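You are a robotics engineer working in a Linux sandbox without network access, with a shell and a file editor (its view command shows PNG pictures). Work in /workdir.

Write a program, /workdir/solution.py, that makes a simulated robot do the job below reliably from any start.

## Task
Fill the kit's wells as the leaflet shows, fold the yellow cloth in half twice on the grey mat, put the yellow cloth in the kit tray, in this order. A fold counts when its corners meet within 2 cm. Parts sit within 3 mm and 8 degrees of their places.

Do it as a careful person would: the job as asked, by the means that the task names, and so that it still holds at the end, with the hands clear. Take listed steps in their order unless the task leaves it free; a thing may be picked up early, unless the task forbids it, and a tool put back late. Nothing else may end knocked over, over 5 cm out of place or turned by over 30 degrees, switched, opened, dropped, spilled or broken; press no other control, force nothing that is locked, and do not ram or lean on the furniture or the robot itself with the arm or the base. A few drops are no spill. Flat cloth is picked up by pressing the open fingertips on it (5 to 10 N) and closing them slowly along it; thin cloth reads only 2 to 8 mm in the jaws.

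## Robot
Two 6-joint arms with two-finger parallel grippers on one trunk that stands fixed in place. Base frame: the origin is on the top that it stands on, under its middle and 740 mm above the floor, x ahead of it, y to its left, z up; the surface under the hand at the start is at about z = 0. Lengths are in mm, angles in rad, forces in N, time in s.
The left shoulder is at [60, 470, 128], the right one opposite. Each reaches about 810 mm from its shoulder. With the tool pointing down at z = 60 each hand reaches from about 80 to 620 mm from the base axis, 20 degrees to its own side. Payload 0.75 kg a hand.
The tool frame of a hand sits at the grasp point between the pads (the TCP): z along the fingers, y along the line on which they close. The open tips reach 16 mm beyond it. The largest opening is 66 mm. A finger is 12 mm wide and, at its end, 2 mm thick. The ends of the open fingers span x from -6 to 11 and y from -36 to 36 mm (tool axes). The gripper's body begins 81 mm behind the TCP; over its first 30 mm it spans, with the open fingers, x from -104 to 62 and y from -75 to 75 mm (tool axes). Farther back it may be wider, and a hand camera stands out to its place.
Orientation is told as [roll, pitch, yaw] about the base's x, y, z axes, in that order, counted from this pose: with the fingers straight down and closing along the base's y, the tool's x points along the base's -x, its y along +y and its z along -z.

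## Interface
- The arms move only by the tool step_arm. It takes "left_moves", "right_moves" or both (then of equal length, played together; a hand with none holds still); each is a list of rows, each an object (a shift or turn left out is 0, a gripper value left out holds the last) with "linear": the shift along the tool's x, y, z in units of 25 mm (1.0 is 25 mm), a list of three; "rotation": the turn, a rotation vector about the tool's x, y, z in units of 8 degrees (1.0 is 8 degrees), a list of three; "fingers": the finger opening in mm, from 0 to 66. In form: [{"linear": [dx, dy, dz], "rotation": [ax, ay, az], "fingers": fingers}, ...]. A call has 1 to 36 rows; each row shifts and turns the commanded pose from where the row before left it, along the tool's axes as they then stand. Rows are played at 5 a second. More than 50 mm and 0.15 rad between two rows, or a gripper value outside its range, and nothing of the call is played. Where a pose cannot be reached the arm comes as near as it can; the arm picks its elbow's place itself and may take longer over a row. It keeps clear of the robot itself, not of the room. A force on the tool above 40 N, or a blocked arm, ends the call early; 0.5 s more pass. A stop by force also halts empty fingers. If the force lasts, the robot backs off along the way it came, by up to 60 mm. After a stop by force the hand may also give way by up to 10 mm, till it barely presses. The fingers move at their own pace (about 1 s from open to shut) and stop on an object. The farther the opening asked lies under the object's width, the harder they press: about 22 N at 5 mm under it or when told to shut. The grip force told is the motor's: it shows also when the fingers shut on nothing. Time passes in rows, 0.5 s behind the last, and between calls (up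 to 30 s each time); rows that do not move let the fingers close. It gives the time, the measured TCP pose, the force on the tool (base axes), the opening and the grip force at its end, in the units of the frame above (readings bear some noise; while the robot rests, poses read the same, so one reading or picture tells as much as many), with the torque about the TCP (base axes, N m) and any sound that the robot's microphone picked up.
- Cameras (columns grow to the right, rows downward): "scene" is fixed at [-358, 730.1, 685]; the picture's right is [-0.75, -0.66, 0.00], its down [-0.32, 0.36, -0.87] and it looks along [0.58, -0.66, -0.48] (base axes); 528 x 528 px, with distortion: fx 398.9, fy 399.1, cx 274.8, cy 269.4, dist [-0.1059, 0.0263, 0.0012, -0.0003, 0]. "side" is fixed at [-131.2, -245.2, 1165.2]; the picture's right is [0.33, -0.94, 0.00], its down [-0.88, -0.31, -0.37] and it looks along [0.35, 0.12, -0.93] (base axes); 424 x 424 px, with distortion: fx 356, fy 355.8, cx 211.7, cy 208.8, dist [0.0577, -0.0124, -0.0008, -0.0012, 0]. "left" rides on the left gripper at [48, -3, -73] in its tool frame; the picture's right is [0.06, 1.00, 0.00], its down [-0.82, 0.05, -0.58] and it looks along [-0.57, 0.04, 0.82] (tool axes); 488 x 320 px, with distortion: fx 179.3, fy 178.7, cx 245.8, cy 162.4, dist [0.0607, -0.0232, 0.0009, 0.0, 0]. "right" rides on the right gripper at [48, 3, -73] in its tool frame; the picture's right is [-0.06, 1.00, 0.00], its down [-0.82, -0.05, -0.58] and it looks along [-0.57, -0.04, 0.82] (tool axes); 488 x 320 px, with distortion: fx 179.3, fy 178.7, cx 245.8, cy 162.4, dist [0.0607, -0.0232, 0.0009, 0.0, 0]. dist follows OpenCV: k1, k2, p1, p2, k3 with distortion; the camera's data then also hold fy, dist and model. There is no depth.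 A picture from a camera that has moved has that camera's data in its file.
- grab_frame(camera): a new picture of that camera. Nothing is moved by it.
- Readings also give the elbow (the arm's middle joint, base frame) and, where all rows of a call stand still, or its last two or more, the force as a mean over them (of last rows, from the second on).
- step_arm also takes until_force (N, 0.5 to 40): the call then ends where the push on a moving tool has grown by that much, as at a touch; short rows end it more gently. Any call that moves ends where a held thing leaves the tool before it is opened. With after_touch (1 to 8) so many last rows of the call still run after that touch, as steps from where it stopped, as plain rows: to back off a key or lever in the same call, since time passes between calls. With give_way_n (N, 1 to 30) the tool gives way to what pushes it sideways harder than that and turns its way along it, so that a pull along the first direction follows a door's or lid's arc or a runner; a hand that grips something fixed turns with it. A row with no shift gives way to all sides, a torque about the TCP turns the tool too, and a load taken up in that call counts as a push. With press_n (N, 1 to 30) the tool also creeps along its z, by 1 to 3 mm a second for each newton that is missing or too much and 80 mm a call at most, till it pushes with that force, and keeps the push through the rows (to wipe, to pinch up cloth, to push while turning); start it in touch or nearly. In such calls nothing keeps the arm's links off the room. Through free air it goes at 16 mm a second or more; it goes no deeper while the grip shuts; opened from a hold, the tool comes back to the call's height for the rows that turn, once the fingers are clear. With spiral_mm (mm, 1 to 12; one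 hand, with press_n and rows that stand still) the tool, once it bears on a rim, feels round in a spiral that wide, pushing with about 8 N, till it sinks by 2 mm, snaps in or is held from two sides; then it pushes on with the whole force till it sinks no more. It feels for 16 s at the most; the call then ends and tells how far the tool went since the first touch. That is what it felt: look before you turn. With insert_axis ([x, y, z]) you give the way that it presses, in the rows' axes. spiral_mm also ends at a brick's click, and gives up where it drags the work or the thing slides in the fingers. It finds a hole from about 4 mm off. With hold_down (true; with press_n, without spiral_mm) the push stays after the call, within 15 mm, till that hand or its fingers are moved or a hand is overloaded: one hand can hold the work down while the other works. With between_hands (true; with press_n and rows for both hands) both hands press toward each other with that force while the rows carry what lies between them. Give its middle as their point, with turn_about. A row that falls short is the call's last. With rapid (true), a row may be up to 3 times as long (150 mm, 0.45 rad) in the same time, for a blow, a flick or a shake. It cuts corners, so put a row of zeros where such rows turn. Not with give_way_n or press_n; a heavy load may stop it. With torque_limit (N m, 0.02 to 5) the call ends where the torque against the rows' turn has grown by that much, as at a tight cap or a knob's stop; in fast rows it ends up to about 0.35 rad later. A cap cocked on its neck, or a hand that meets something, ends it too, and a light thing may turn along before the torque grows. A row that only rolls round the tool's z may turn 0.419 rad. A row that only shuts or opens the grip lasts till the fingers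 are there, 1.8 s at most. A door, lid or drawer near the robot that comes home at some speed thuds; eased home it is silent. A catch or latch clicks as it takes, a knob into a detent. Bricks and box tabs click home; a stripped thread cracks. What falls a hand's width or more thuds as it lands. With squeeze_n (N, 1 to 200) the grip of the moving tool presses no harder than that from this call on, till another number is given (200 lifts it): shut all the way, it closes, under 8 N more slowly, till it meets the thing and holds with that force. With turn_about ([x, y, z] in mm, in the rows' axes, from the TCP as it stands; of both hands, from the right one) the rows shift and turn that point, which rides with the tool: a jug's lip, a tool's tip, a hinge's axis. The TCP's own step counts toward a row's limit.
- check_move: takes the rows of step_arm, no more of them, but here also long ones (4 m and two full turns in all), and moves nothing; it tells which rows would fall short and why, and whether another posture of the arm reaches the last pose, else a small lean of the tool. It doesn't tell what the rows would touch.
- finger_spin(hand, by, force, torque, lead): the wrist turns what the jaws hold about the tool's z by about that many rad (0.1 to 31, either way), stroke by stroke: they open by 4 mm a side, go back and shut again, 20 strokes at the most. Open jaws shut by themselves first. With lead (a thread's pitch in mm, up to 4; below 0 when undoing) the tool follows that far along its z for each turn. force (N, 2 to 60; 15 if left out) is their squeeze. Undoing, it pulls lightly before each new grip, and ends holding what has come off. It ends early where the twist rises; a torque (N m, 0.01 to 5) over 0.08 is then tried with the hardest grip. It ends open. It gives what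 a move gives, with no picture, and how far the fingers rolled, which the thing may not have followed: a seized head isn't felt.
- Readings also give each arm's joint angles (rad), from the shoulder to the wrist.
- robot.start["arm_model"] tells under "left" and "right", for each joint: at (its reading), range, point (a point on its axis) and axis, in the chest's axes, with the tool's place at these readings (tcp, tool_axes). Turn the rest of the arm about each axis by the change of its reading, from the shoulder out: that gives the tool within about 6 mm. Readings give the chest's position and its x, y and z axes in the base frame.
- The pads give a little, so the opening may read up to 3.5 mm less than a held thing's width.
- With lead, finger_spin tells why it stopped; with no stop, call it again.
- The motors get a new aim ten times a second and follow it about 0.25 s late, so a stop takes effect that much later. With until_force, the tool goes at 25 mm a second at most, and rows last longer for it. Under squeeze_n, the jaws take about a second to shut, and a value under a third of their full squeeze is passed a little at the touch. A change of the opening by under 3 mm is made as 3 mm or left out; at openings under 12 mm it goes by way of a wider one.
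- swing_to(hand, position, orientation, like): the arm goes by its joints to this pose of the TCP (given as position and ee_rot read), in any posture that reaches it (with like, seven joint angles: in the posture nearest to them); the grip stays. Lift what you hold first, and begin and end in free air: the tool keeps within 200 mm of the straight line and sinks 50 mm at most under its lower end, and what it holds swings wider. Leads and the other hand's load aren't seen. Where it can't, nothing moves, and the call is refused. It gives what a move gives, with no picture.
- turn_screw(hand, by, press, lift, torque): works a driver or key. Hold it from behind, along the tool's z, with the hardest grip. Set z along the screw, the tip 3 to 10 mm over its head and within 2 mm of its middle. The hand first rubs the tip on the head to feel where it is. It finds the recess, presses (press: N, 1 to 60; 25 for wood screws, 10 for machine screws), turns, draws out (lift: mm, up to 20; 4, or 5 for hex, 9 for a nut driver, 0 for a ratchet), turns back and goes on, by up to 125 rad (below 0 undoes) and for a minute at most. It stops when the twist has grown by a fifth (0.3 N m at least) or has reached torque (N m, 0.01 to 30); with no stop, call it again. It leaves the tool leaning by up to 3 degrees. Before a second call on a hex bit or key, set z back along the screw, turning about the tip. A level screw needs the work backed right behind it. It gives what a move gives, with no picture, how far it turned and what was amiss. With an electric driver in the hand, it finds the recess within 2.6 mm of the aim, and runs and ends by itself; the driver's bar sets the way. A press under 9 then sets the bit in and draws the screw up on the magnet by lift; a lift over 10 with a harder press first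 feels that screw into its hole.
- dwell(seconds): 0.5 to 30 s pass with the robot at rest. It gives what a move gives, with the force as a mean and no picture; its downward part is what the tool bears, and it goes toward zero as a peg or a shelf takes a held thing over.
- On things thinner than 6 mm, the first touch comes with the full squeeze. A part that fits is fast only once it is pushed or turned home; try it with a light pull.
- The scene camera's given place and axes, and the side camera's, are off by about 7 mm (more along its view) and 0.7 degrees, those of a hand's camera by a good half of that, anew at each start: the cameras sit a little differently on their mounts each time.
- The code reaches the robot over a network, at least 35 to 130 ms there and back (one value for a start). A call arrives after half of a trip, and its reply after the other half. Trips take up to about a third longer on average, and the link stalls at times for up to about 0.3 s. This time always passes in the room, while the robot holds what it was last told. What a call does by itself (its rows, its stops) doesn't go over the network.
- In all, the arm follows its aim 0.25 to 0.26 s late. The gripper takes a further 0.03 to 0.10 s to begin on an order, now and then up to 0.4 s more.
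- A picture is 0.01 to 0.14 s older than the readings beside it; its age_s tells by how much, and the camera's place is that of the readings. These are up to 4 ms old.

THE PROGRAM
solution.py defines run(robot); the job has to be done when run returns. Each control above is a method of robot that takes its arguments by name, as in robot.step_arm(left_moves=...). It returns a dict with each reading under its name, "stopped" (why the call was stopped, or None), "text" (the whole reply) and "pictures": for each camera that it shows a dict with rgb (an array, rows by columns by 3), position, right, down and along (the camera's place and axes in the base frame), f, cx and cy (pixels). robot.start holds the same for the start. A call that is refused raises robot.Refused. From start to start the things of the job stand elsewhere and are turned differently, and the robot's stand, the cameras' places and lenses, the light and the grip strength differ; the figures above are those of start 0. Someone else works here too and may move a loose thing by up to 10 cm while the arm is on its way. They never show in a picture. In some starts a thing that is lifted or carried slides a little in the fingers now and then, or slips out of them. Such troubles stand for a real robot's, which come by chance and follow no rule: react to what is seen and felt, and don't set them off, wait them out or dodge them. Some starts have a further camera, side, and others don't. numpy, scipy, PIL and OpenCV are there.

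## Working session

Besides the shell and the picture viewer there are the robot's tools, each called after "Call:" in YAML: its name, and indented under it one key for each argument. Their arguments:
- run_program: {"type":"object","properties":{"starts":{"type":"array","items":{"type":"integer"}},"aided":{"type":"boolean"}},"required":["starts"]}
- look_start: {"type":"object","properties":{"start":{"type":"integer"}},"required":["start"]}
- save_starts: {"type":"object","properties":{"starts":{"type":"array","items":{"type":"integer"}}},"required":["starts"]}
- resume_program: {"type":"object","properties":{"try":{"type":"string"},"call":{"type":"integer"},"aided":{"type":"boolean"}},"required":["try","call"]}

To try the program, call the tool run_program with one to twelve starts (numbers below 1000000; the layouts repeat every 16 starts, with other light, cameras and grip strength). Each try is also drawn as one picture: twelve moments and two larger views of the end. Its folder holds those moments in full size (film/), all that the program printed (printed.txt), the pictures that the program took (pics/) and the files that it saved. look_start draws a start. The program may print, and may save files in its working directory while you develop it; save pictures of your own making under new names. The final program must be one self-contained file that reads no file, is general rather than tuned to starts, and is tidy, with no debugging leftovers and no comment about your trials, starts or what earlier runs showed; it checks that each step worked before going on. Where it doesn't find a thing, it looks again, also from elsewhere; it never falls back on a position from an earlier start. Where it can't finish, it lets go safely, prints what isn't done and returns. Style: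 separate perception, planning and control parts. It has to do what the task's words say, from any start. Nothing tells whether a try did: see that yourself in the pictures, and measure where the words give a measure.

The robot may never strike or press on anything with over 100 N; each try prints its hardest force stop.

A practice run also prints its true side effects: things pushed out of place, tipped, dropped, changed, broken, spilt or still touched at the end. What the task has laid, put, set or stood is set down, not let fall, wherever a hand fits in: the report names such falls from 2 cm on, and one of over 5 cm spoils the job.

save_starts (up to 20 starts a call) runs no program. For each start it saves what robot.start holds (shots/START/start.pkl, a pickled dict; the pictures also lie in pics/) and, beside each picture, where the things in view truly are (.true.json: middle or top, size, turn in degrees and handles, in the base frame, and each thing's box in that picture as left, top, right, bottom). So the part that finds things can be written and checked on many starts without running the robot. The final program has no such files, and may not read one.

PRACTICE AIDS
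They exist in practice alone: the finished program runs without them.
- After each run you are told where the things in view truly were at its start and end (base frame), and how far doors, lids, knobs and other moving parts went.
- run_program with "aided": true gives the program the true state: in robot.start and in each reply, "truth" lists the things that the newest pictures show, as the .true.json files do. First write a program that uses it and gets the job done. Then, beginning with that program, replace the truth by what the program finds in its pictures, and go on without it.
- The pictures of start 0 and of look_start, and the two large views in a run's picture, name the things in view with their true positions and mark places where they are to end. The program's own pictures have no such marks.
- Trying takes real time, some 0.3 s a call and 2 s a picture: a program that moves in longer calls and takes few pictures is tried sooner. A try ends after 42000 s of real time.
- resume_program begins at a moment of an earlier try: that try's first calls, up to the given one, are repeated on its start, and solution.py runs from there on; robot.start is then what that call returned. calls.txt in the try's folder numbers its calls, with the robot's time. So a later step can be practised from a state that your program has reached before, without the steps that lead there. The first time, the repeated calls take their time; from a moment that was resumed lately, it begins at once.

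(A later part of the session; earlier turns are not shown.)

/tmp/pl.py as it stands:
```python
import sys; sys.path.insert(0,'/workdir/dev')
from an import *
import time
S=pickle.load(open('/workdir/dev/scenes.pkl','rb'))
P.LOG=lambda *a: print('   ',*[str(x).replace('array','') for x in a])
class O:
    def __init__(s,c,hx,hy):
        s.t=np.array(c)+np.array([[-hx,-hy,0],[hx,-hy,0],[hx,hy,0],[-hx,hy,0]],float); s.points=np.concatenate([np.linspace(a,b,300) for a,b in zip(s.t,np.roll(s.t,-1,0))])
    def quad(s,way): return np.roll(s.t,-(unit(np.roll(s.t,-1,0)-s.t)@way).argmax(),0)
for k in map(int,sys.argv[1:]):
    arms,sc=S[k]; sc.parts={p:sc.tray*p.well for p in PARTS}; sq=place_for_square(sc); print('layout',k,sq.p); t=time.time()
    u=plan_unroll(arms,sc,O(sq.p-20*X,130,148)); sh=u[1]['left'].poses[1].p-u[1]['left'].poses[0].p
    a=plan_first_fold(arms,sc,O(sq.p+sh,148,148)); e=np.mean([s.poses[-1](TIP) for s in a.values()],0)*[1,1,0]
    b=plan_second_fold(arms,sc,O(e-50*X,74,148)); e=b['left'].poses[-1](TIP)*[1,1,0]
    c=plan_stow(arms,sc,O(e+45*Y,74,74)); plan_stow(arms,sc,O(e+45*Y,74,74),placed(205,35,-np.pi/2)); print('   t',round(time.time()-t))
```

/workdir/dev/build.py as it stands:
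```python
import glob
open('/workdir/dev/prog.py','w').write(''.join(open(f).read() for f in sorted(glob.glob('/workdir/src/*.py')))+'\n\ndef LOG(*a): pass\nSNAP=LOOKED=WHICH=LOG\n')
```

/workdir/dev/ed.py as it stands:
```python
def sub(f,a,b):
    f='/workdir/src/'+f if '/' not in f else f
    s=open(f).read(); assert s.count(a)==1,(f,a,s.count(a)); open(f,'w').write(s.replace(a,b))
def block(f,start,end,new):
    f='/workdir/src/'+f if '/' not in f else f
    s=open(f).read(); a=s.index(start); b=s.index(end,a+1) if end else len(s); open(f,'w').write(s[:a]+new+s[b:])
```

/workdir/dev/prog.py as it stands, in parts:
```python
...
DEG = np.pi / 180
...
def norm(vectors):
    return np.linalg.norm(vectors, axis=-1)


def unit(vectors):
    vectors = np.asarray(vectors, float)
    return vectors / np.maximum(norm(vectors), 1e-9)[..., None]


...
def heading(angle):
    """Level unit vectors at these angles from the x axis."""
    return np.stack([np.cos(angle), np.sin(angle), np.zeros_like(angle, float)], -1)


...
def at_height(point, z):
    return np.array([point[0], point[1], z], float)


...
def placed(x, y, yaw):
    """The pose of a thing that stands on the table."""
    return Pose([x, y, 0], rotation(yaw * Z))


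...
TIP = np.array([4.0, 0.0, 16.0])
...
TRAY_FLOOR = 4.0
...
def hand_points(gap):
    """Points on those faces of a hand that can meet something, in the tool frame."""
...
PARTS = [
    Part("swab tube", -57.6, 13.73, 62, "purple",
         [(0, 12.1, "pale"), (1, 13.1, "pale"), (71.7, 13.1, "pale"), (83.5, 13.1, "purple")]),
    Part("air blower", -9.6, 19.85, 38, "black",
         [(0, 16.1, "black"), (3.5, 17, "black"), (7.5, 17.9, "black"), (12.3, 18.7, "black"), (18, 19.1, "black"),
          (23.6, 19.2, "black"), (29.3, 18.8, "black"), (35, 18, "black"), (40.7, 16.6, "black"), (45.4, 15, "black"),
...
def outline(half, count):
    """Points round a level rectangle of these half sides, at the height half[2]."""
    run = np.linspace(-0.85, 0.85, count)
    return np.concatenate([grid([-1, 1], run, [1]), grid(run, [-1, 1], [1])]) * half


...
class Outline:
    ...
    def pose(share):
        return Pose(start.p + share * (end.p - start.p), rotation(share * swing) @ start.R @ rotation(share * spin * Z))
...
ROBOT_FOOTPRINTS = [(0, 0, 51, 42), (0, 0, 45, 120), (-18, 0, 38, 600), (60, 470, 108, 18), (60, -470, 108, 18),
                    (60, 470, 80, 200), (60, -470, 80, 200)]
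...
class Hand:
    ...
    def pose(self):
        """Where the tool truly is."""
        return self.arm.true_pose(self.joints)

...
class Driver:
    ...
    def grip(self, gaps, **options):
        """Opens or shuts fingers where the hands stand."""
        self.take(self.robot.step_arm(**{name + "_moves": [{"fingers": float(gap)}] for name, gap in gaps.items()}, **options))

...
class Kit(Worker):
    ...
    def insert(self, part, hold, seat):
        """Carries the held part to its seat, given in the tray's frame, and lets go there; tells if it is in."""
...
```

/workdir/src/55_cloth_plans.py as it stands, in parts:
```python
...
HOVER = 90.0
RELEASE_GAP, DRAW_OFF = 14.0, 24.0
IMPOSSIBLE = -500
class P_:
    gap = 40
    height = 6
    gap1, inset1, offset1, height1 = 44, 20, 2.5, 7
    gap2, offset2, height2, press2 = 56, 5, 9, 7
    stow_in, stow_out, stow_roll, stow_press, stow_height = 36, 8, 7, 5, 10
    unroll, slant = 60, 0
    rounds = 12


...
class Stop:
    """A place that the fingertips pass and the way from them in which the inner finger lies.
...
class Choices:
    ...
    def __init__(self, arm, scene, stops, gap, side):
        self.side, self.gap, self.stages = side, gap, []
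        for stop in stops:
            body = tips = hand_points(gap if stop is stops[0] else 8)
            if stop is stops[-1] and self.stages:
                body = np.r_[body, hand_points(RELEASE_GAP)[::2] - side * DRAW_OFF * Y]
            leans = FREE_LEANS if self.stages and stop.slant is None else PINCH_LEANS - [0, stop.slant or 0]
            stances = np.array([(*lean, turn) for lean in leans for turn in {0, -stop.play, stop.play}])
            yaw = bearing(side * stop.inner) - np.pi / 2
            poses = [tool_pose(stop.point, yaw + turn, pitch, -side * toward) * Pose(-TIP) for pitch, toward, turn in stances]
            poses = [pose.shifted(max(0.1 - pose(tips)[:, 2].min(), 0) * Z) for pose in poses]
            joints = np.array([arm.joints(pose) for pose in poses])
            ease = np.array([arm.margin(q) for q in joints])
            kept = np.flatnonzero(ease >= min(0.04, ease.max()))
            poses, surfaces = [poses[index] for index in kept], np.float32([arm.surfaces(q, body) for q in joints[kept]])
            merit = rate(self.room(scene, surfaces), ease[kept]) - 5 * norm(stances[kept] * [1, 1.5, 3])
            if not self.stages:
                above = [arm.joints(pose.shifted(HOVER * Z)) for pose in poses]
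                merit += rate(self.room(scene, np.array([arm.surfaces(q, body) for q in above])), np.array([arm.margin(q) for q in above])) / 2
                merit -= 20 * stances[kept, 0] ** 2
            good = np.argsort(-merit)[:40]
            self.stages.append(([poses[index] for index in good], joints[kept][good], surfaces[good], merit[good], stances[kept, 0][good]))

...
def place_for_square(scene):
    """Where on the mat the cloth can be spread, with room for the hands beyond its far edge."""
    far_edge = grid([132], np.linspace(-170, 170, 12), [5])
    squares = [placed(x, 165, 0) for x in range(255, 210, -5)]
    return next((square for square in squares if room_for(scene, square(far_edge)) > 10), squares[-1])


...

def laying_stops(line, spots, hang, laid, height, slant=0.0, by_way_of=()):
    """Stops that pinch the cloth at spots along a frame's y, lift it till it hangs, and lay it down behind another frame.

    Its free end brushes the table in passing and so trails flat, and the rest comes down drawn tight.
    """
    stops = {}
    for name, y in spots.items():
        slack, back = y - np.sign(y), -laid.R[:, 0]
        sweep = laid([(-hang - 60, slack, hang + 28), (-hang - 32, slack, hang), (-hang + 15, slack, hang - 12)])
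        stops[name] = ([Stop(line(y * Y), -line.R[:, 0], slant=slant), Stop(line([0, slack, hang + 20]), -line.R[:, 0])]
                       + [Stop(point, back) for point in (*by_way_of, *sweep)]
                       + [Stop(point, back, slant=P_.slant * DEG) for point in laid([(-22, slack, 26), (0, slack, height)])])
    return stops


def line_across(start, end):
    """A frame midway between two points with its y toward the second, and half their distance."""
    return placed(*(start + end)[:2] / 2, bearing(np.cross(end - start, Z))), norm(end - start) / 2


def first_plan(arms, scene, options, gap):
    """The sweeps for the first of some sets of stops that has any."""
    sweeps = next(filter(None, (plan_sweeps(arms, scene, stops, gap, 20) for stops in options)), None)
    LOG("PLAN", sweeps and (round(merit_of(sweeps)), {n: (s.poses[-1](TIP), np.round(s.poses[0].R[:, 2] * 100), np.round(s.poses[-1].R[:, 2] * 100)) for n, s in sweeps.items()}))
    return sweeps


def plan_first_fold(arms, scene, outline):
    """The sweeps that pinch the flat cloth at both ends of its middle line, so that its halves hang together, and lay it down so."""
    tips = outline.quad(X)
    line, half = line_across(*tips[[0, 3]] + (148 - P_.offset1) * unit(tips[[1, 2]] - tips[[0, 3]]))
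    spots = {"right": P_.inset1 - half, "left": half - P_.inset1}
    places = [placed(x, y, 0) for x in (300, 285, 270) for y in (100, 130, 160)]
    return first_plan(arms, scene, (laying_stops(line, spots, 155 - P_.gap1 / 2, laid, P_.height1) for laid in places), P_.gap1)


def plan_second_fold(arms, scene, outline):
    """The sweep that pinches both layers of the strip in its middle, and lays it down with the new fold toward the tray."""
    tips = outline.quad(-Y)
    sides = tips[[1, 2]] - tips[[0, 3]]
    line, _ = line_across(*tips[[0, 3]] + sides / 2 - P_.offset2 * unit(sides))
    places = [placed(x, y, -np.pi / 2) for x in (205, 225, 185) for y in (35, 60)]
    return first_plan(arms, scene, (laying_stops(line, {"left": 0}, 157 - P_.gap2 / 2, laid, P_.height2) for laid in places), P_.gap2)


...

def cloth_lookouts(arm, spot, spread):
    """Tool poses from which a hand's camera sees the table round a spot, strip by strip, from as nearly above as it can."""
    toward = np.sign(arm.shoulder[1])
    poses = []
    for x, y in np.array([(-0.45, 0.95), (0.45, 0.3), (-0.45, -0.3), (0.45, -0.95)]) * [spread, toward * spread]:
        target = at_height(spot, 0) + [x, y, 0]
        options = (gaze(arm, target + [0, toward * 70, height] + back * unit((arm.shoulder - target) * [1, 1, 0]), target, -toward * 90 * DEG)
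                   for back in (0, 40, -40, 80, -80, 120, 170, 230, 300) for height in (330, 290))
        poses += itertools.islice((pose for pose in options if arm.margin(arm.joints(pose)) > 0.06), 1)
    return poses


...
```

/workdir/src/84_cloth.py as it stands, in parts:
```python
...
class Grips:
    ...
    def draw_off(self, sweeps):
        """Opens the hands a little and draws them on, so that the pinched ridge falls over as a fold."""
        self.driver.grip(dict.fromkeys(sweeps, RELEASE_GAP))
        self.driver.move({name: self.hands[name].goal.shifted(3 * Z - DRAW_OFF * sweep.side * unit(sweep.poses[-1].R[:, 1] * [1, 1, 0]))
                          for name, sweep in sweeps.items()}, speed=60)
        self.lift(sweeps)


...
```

View /tmp/s1.png

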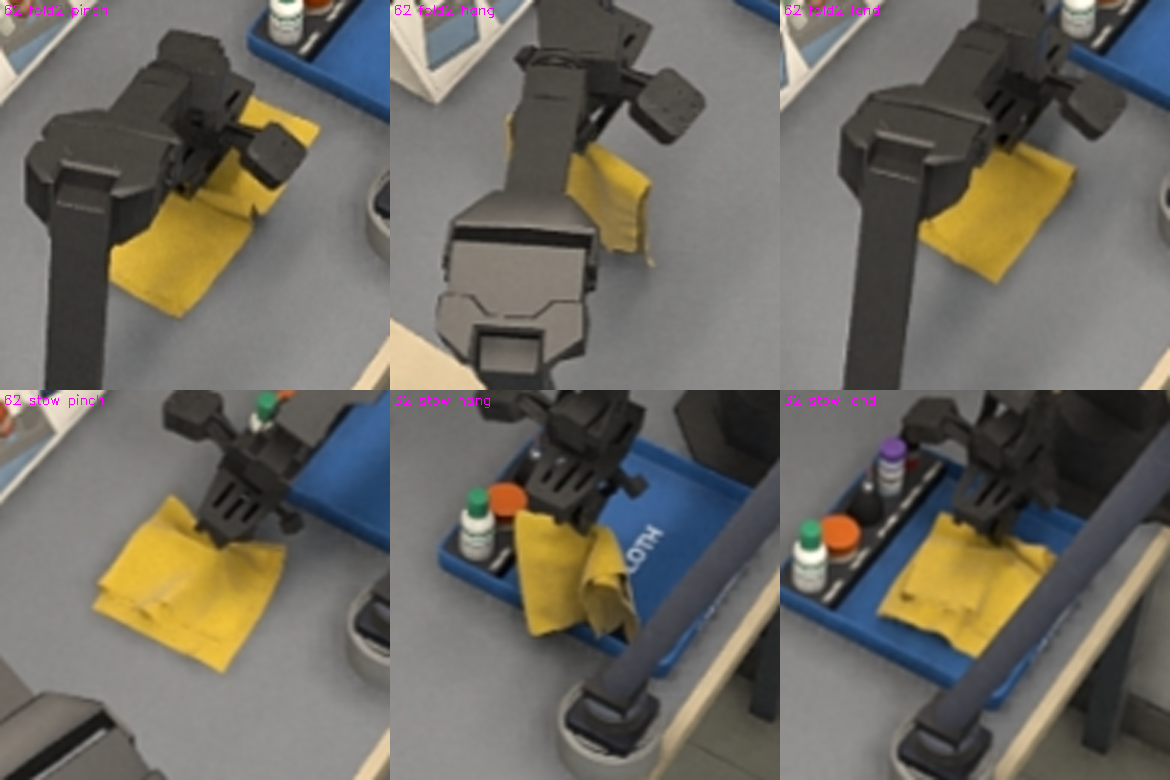

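View /tmp/s.png

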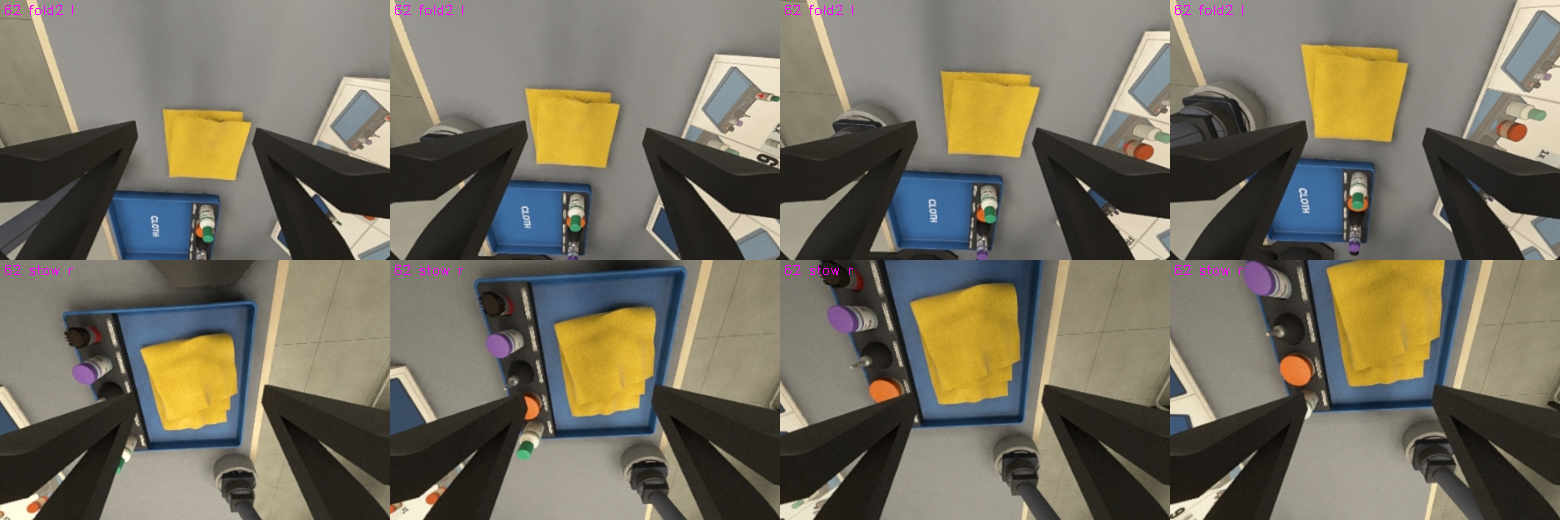

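```bash
cd /workdir
python3 - <<'E'
import sys; sys.path.insert(0,'dev')
from ed import *
f='src/55_cloth_plans.py'
block(f,'def laying_stops','def line_across','''def laying_stops(line, spots, hang, laid, height):
    """Stops that pinch the cloth at spots along a frame's y, lift it till it hangs, and lay it down behind another frame.

    Its free end brushes the table in passing and so trails flat, and the rest comes down drawn tight.
    """
    stops = {}
    for name, y in spots.items():
        slack, back = y - np.sign(y), -laid.R[:, 0]
        sweep = laid([(-hang - 45, slack, hang + 22), (-hang - 22, slack, hang), (-hang + 20, slack, hang - 14)])
        stops[name] = ([Stop(line(y * Y), -line.R[:, 0]), Stop(line([0, slack, hang + 20]), -line.R[:, 0])]
                       + [Stop(point, back) for point in sweep]
                       + [Stop(point, back, slant=P_.slant * DEG) for point in laid([(-22, slack, 26), (0, slack, height)])])
    return stops


''')
block(f,'def plan_second_fold','def cloth_lookouts','''def gate_of(scene):
    """A frame in the gap between the mast and the nearest part in its well, with its x on the way into the tray's bay."""
    part = min(PARTS, key=lambda part: norm(scene.tray(part.well.p)))
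    well = at_height(scene.tray(part.well.p), 0)
    return line_across(ROBOT_FOOTPRINTS[0][2] * unit(well), well - part.radius * unit(well))[0]


def plan_second_fold(arms, scene, outline, places=None):
    """The sweeps that pinch both layers of the strip at the ends of its middle line, and lay it down facing the gate."""
    tips = outline.quad(-Y)
    sides = tips[[1, 2]] - tips[[0, 3]]
    line, half = line_across(*tips[[0, 3]] + sides / 2 - P_.offset2 * unit(sides))
    spots = {"right": half - P_.inset2, "left": P_.inset2 - half}
    places = places or [gate_of(scene) * placed(-back, aside, turn * DEG) for back, aside, turn in ((110, 10, -15), (110, 20, -30), (130, 20, -30), (120, 30, -45))]
    return first_plan(arms, scene, (laying_stops(line, spots, 155 - P_.gap2 / 2, laid, P_.height2) for laid in places), P_.gap2)


def plan_stow(arms, scene, outline):
    """The sweep that takes the folded cloth by its thick edge and draws it low over the rim into the tray's bay, so that it never hangs."""
    gate = gate_of(scene)
    edge, _ = line_across(*outline.quad(gate.R[:, 0])[1:3])
    pinch = Stop(edge((P_.stow_out - P_.stow_in) / 2 * X), -edge.R[:, 0], slant=P_.stow_roll * DEG)
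    stops = [pinch, Stop(pinch.point + edge.R @ [5, 0, 25], pinch.inner)]
    stops += [Stop(gate([x, 0, z]), -gate.R[:, 0]) for x, z in ((-25, P_.stow_lift - 5), (40, P_.stow_lift))]
    stops += [Stop(scene.tray(point), scene.tray.R @ heading(turn * DEG), slant=slant) for point, turn, slant in
              (((-42, 55, P_.stow_lift), 75, None), ((-38, -10, 48), 90, None), ((-34, -42, 30), 90, 0), ((-32, -62, TRAY_FLOOR + P_.stow_height), 90, 0))]
    return first_plan(arms, scene, [{"right": stops}], P_.stow_in + P_.stow_out)


''')
sub(f,"for x in (300, 285, 270) for y in (100, 130, 160)]","for x in (275, 290, 305) for y in (80, 95)]")
sub(f,"gap2, offset2, height2, press2 = 56, 5, 9, 7","gap2, inset2, offset2, height2, press2 = 54, 18, 5, 9, 7")
sub(f,"stow_press, stow_height = 36, 8, 7, 5, 10","stow_press, stow_height, stow_lift = 34, 8, 4, 5, 10, 58")
f='src/84_cloth.py'
sub(f,"self.driver.grip(dict.fromkeys(sweeps, RELEASE_GAP))","self.driver.grip({name: self.hands[name].gap + RELEASE_GAP for name in sweeps})")
sub('src/55_cloth_plans.py',"RELEASE_GAP, DRAW_OFF = 14.0, 24.0","RELEASE_GAP, DRAW_OFF = 13.0, 24.0")
sub('src/55_cloth_plans.py',"hand_points(RELEASE_GAP)[::2]","hand_points(RELEASE_GAP + 5)[::2]")
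E
python3 dev/build.py
cat > /tmp/pl2.py <<'E'
exec(open('/tmp/pl.py').read().split('for k in map')[0])
class R(O):
    def __init__(s,pose,hx,hy): O.__init__(s,[0,0,0],hx,hy); s.t=pose(s.t)
for k in map(int,sys.argv[1:]):
    arms,sc=S[k]; sc.parts={p:sc.tray*p.well for p in PARTS}; sq=place_for_square(sc); g=gate_of(sc); print('layout',k,sq.p,g.p,round(g.yaw/DEG)); t=time.time()
    a=plan_first_fold(arms,sc,O(sq.p+[-60,30,0],148,148)); e=np.mean([s.poses[-1](TIP) for s in a.values()],0)*[1,1,0]
    for pl in ((110, 10, -15), (110, 20, -30), (130, 20, -30), (120, 30, -45),(100,0,-30),(90,20,-15)):
        laid=g*placed(-pl[0],pl[1],pl[2]*DEG); print('  ',pl,laid.p)
        b=plan_second_fold(arms,sc,O(e-50*X,74,148),[laid])
        if b: plan_stow(arms,sc,R(laid*placed(-45,0,0),74,74))
    print('   t',round(time.time()-t))
E
(python3 /tmp/pl2.py 8 2  > /tmp/a.txt 2>&1 & python3 /tmp/pl2.py 14  > /tmp/b.txt 2>&1; wait); cat /tmp/a.txt /tmp/b.txt | tr -s ' ' | tr -d '()[]'
```

```text
layout 8 230. 165. 0. 101.1 -70.7 0.  -125
 PLAN -26, {'left': 275., 207., 7.,  0., 0., -100.,  0., 0., -100., 'right': 275., -47., 7.,  -0., 12., -99.,  -0., 12., -99.}
 110, 10, -15 172.3 13.8 0. 
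 PLAN None
 110, 20, -30 180.5 8. 0. 
 PLAN None
 130, 20, -30 192. 24.4 0. 
 PLAN None
 120, 30, -45 194.4 10.5 0. 
 PLAN None
 100, 0, -30 158.4 11.3 0. 
 PLAN None
 90, 20, -15 169. -8.4 0. 
 PLAN None
 t 2
layout 2 250. 165. 0. 127.2 -69.8 0.  -119
 PLAN -33, {'right': 275., -47., 7.,  -0., 12., -99.,  0., -12., -99., 'left': 275., 207., 7.,  0., 0., -100.,  0., 0., -100.}
 110, 10, -15 188.9 21.8 0. 
 PLAN None
 110, 20, -30 197.7 17. 0. 
 PLAN None
 130, 20, -30 207.3 34.5 0. 
 PLAN None
 120, 30, -45 211.3 20.9 0. 
 PLAN None
 100, 0, -30 175.4 17.8 0. 
 PLAN None
 90, 20, -15 188.1 -0.6 0. 
 PLAN None
 t 2
layout 14 255. 165. 0. 126.5 -70. 0.  -119
 PLAN -34, {'right': 275., -47., 7.,  -0., 12., -99.,  0., -12., -99., 'left': 275., 207., 7.,  0., 0., -100.,  0., 0., -100.}
 110, 10, -15 188.5 21.4 0. 
 PLAN None
 110, 20, -30 197.2 16.5 0. 
 PLAN None
 130, 20, -30 206.9 34. 0. 
 PLAN None
 120, 30, -45 210.8 20.4 0. 
 PLAN None
 100, 0, -30 174.9 17.5 0. 
 PLAN None
 90, 20, -15 187.6 -1. 0. 
 PLAN None
 t 2
```

```bash
cd /workdir && wc -l src/*.py && ls exps dev runs | head -150
```

```text
   246 src/10_geometry.py
    55 src/20_parts.py
   221 src/30_views.py
   185 src/35_scene.py
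   119 src/40_find_parts.py
   146 src/45_find_cloth.py
   225 src/50_paths.py
   370 src/55_cloth_plans.py
   246 src/60_control.py
    35 src/80_job.py
   125 src/82_kit.py
   175 src/84_cloth.py
  2148 total
dev:
__pycache__
an.py
ana.py
bench.py
build.py
calall.py
calls.py
cl.py
e2.py
ed.py
errfit.py
f2.py
fingerfit.py
fr.py
harness.py
lib.py
logs.sh
moved.py
offs.py
opts.py
orth.py
outl.py
pinches.py
plans.py
proffit.py
prog.py
ridge.py
scenes.pkl
scn.py
show.py
snaps.py
stiff.py
trayba.py
trayfit.py
zoom.py

exps:
019_bench.py
021.py
024.py
025.py
028.py
029.py
031.py

runs:
003_start1
004_start1
004_start2
004_start3
004_start5
004_start6
004_start9
005_start1
005_start2
005_start3
006_start11
006_start6
007_start13
007_start2
007_start6
007_start8
007_start9
008_start2
009_start13
009_start2
009_start6
009_start8
010_start0
010_start1
010_start3
010_start4
010_start6
010_start8
011_start0
011_start10
011_start12
011_start3
011_start4
011_start5
011_start7
011_start9
012_start0
012_start1
012_start10
012_start11
012_start2
012_start3
012_start4
012_start5
012_start6
012_start7
012_start8
012_start9
013_start16
013_start17
013_start18
013_start19
013_start20
013_start21
013_start22
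013_start23
013_start24
014_start20
015_start20
016_start20
017_start20
018_start32
018_start33
018_start34
018_start35
018_start36
018_start37
018_start38
018_start39
018_start40
018_start41
018_start42
018_start43
019_start32
019_start33
019_start34
019_start35
019_start36
019_start37
019_start38
019_start39
019_start40
019_start41
019_start42
019_start43
020_start20
021_start20
022_start20
023_start20
024_start44
024_start45
024_start46
024_start47
024_start48
024_start49
024_start50
024_start51
024_start52
024_start53
024_start54
024_start55
025_start56
025_start57
```

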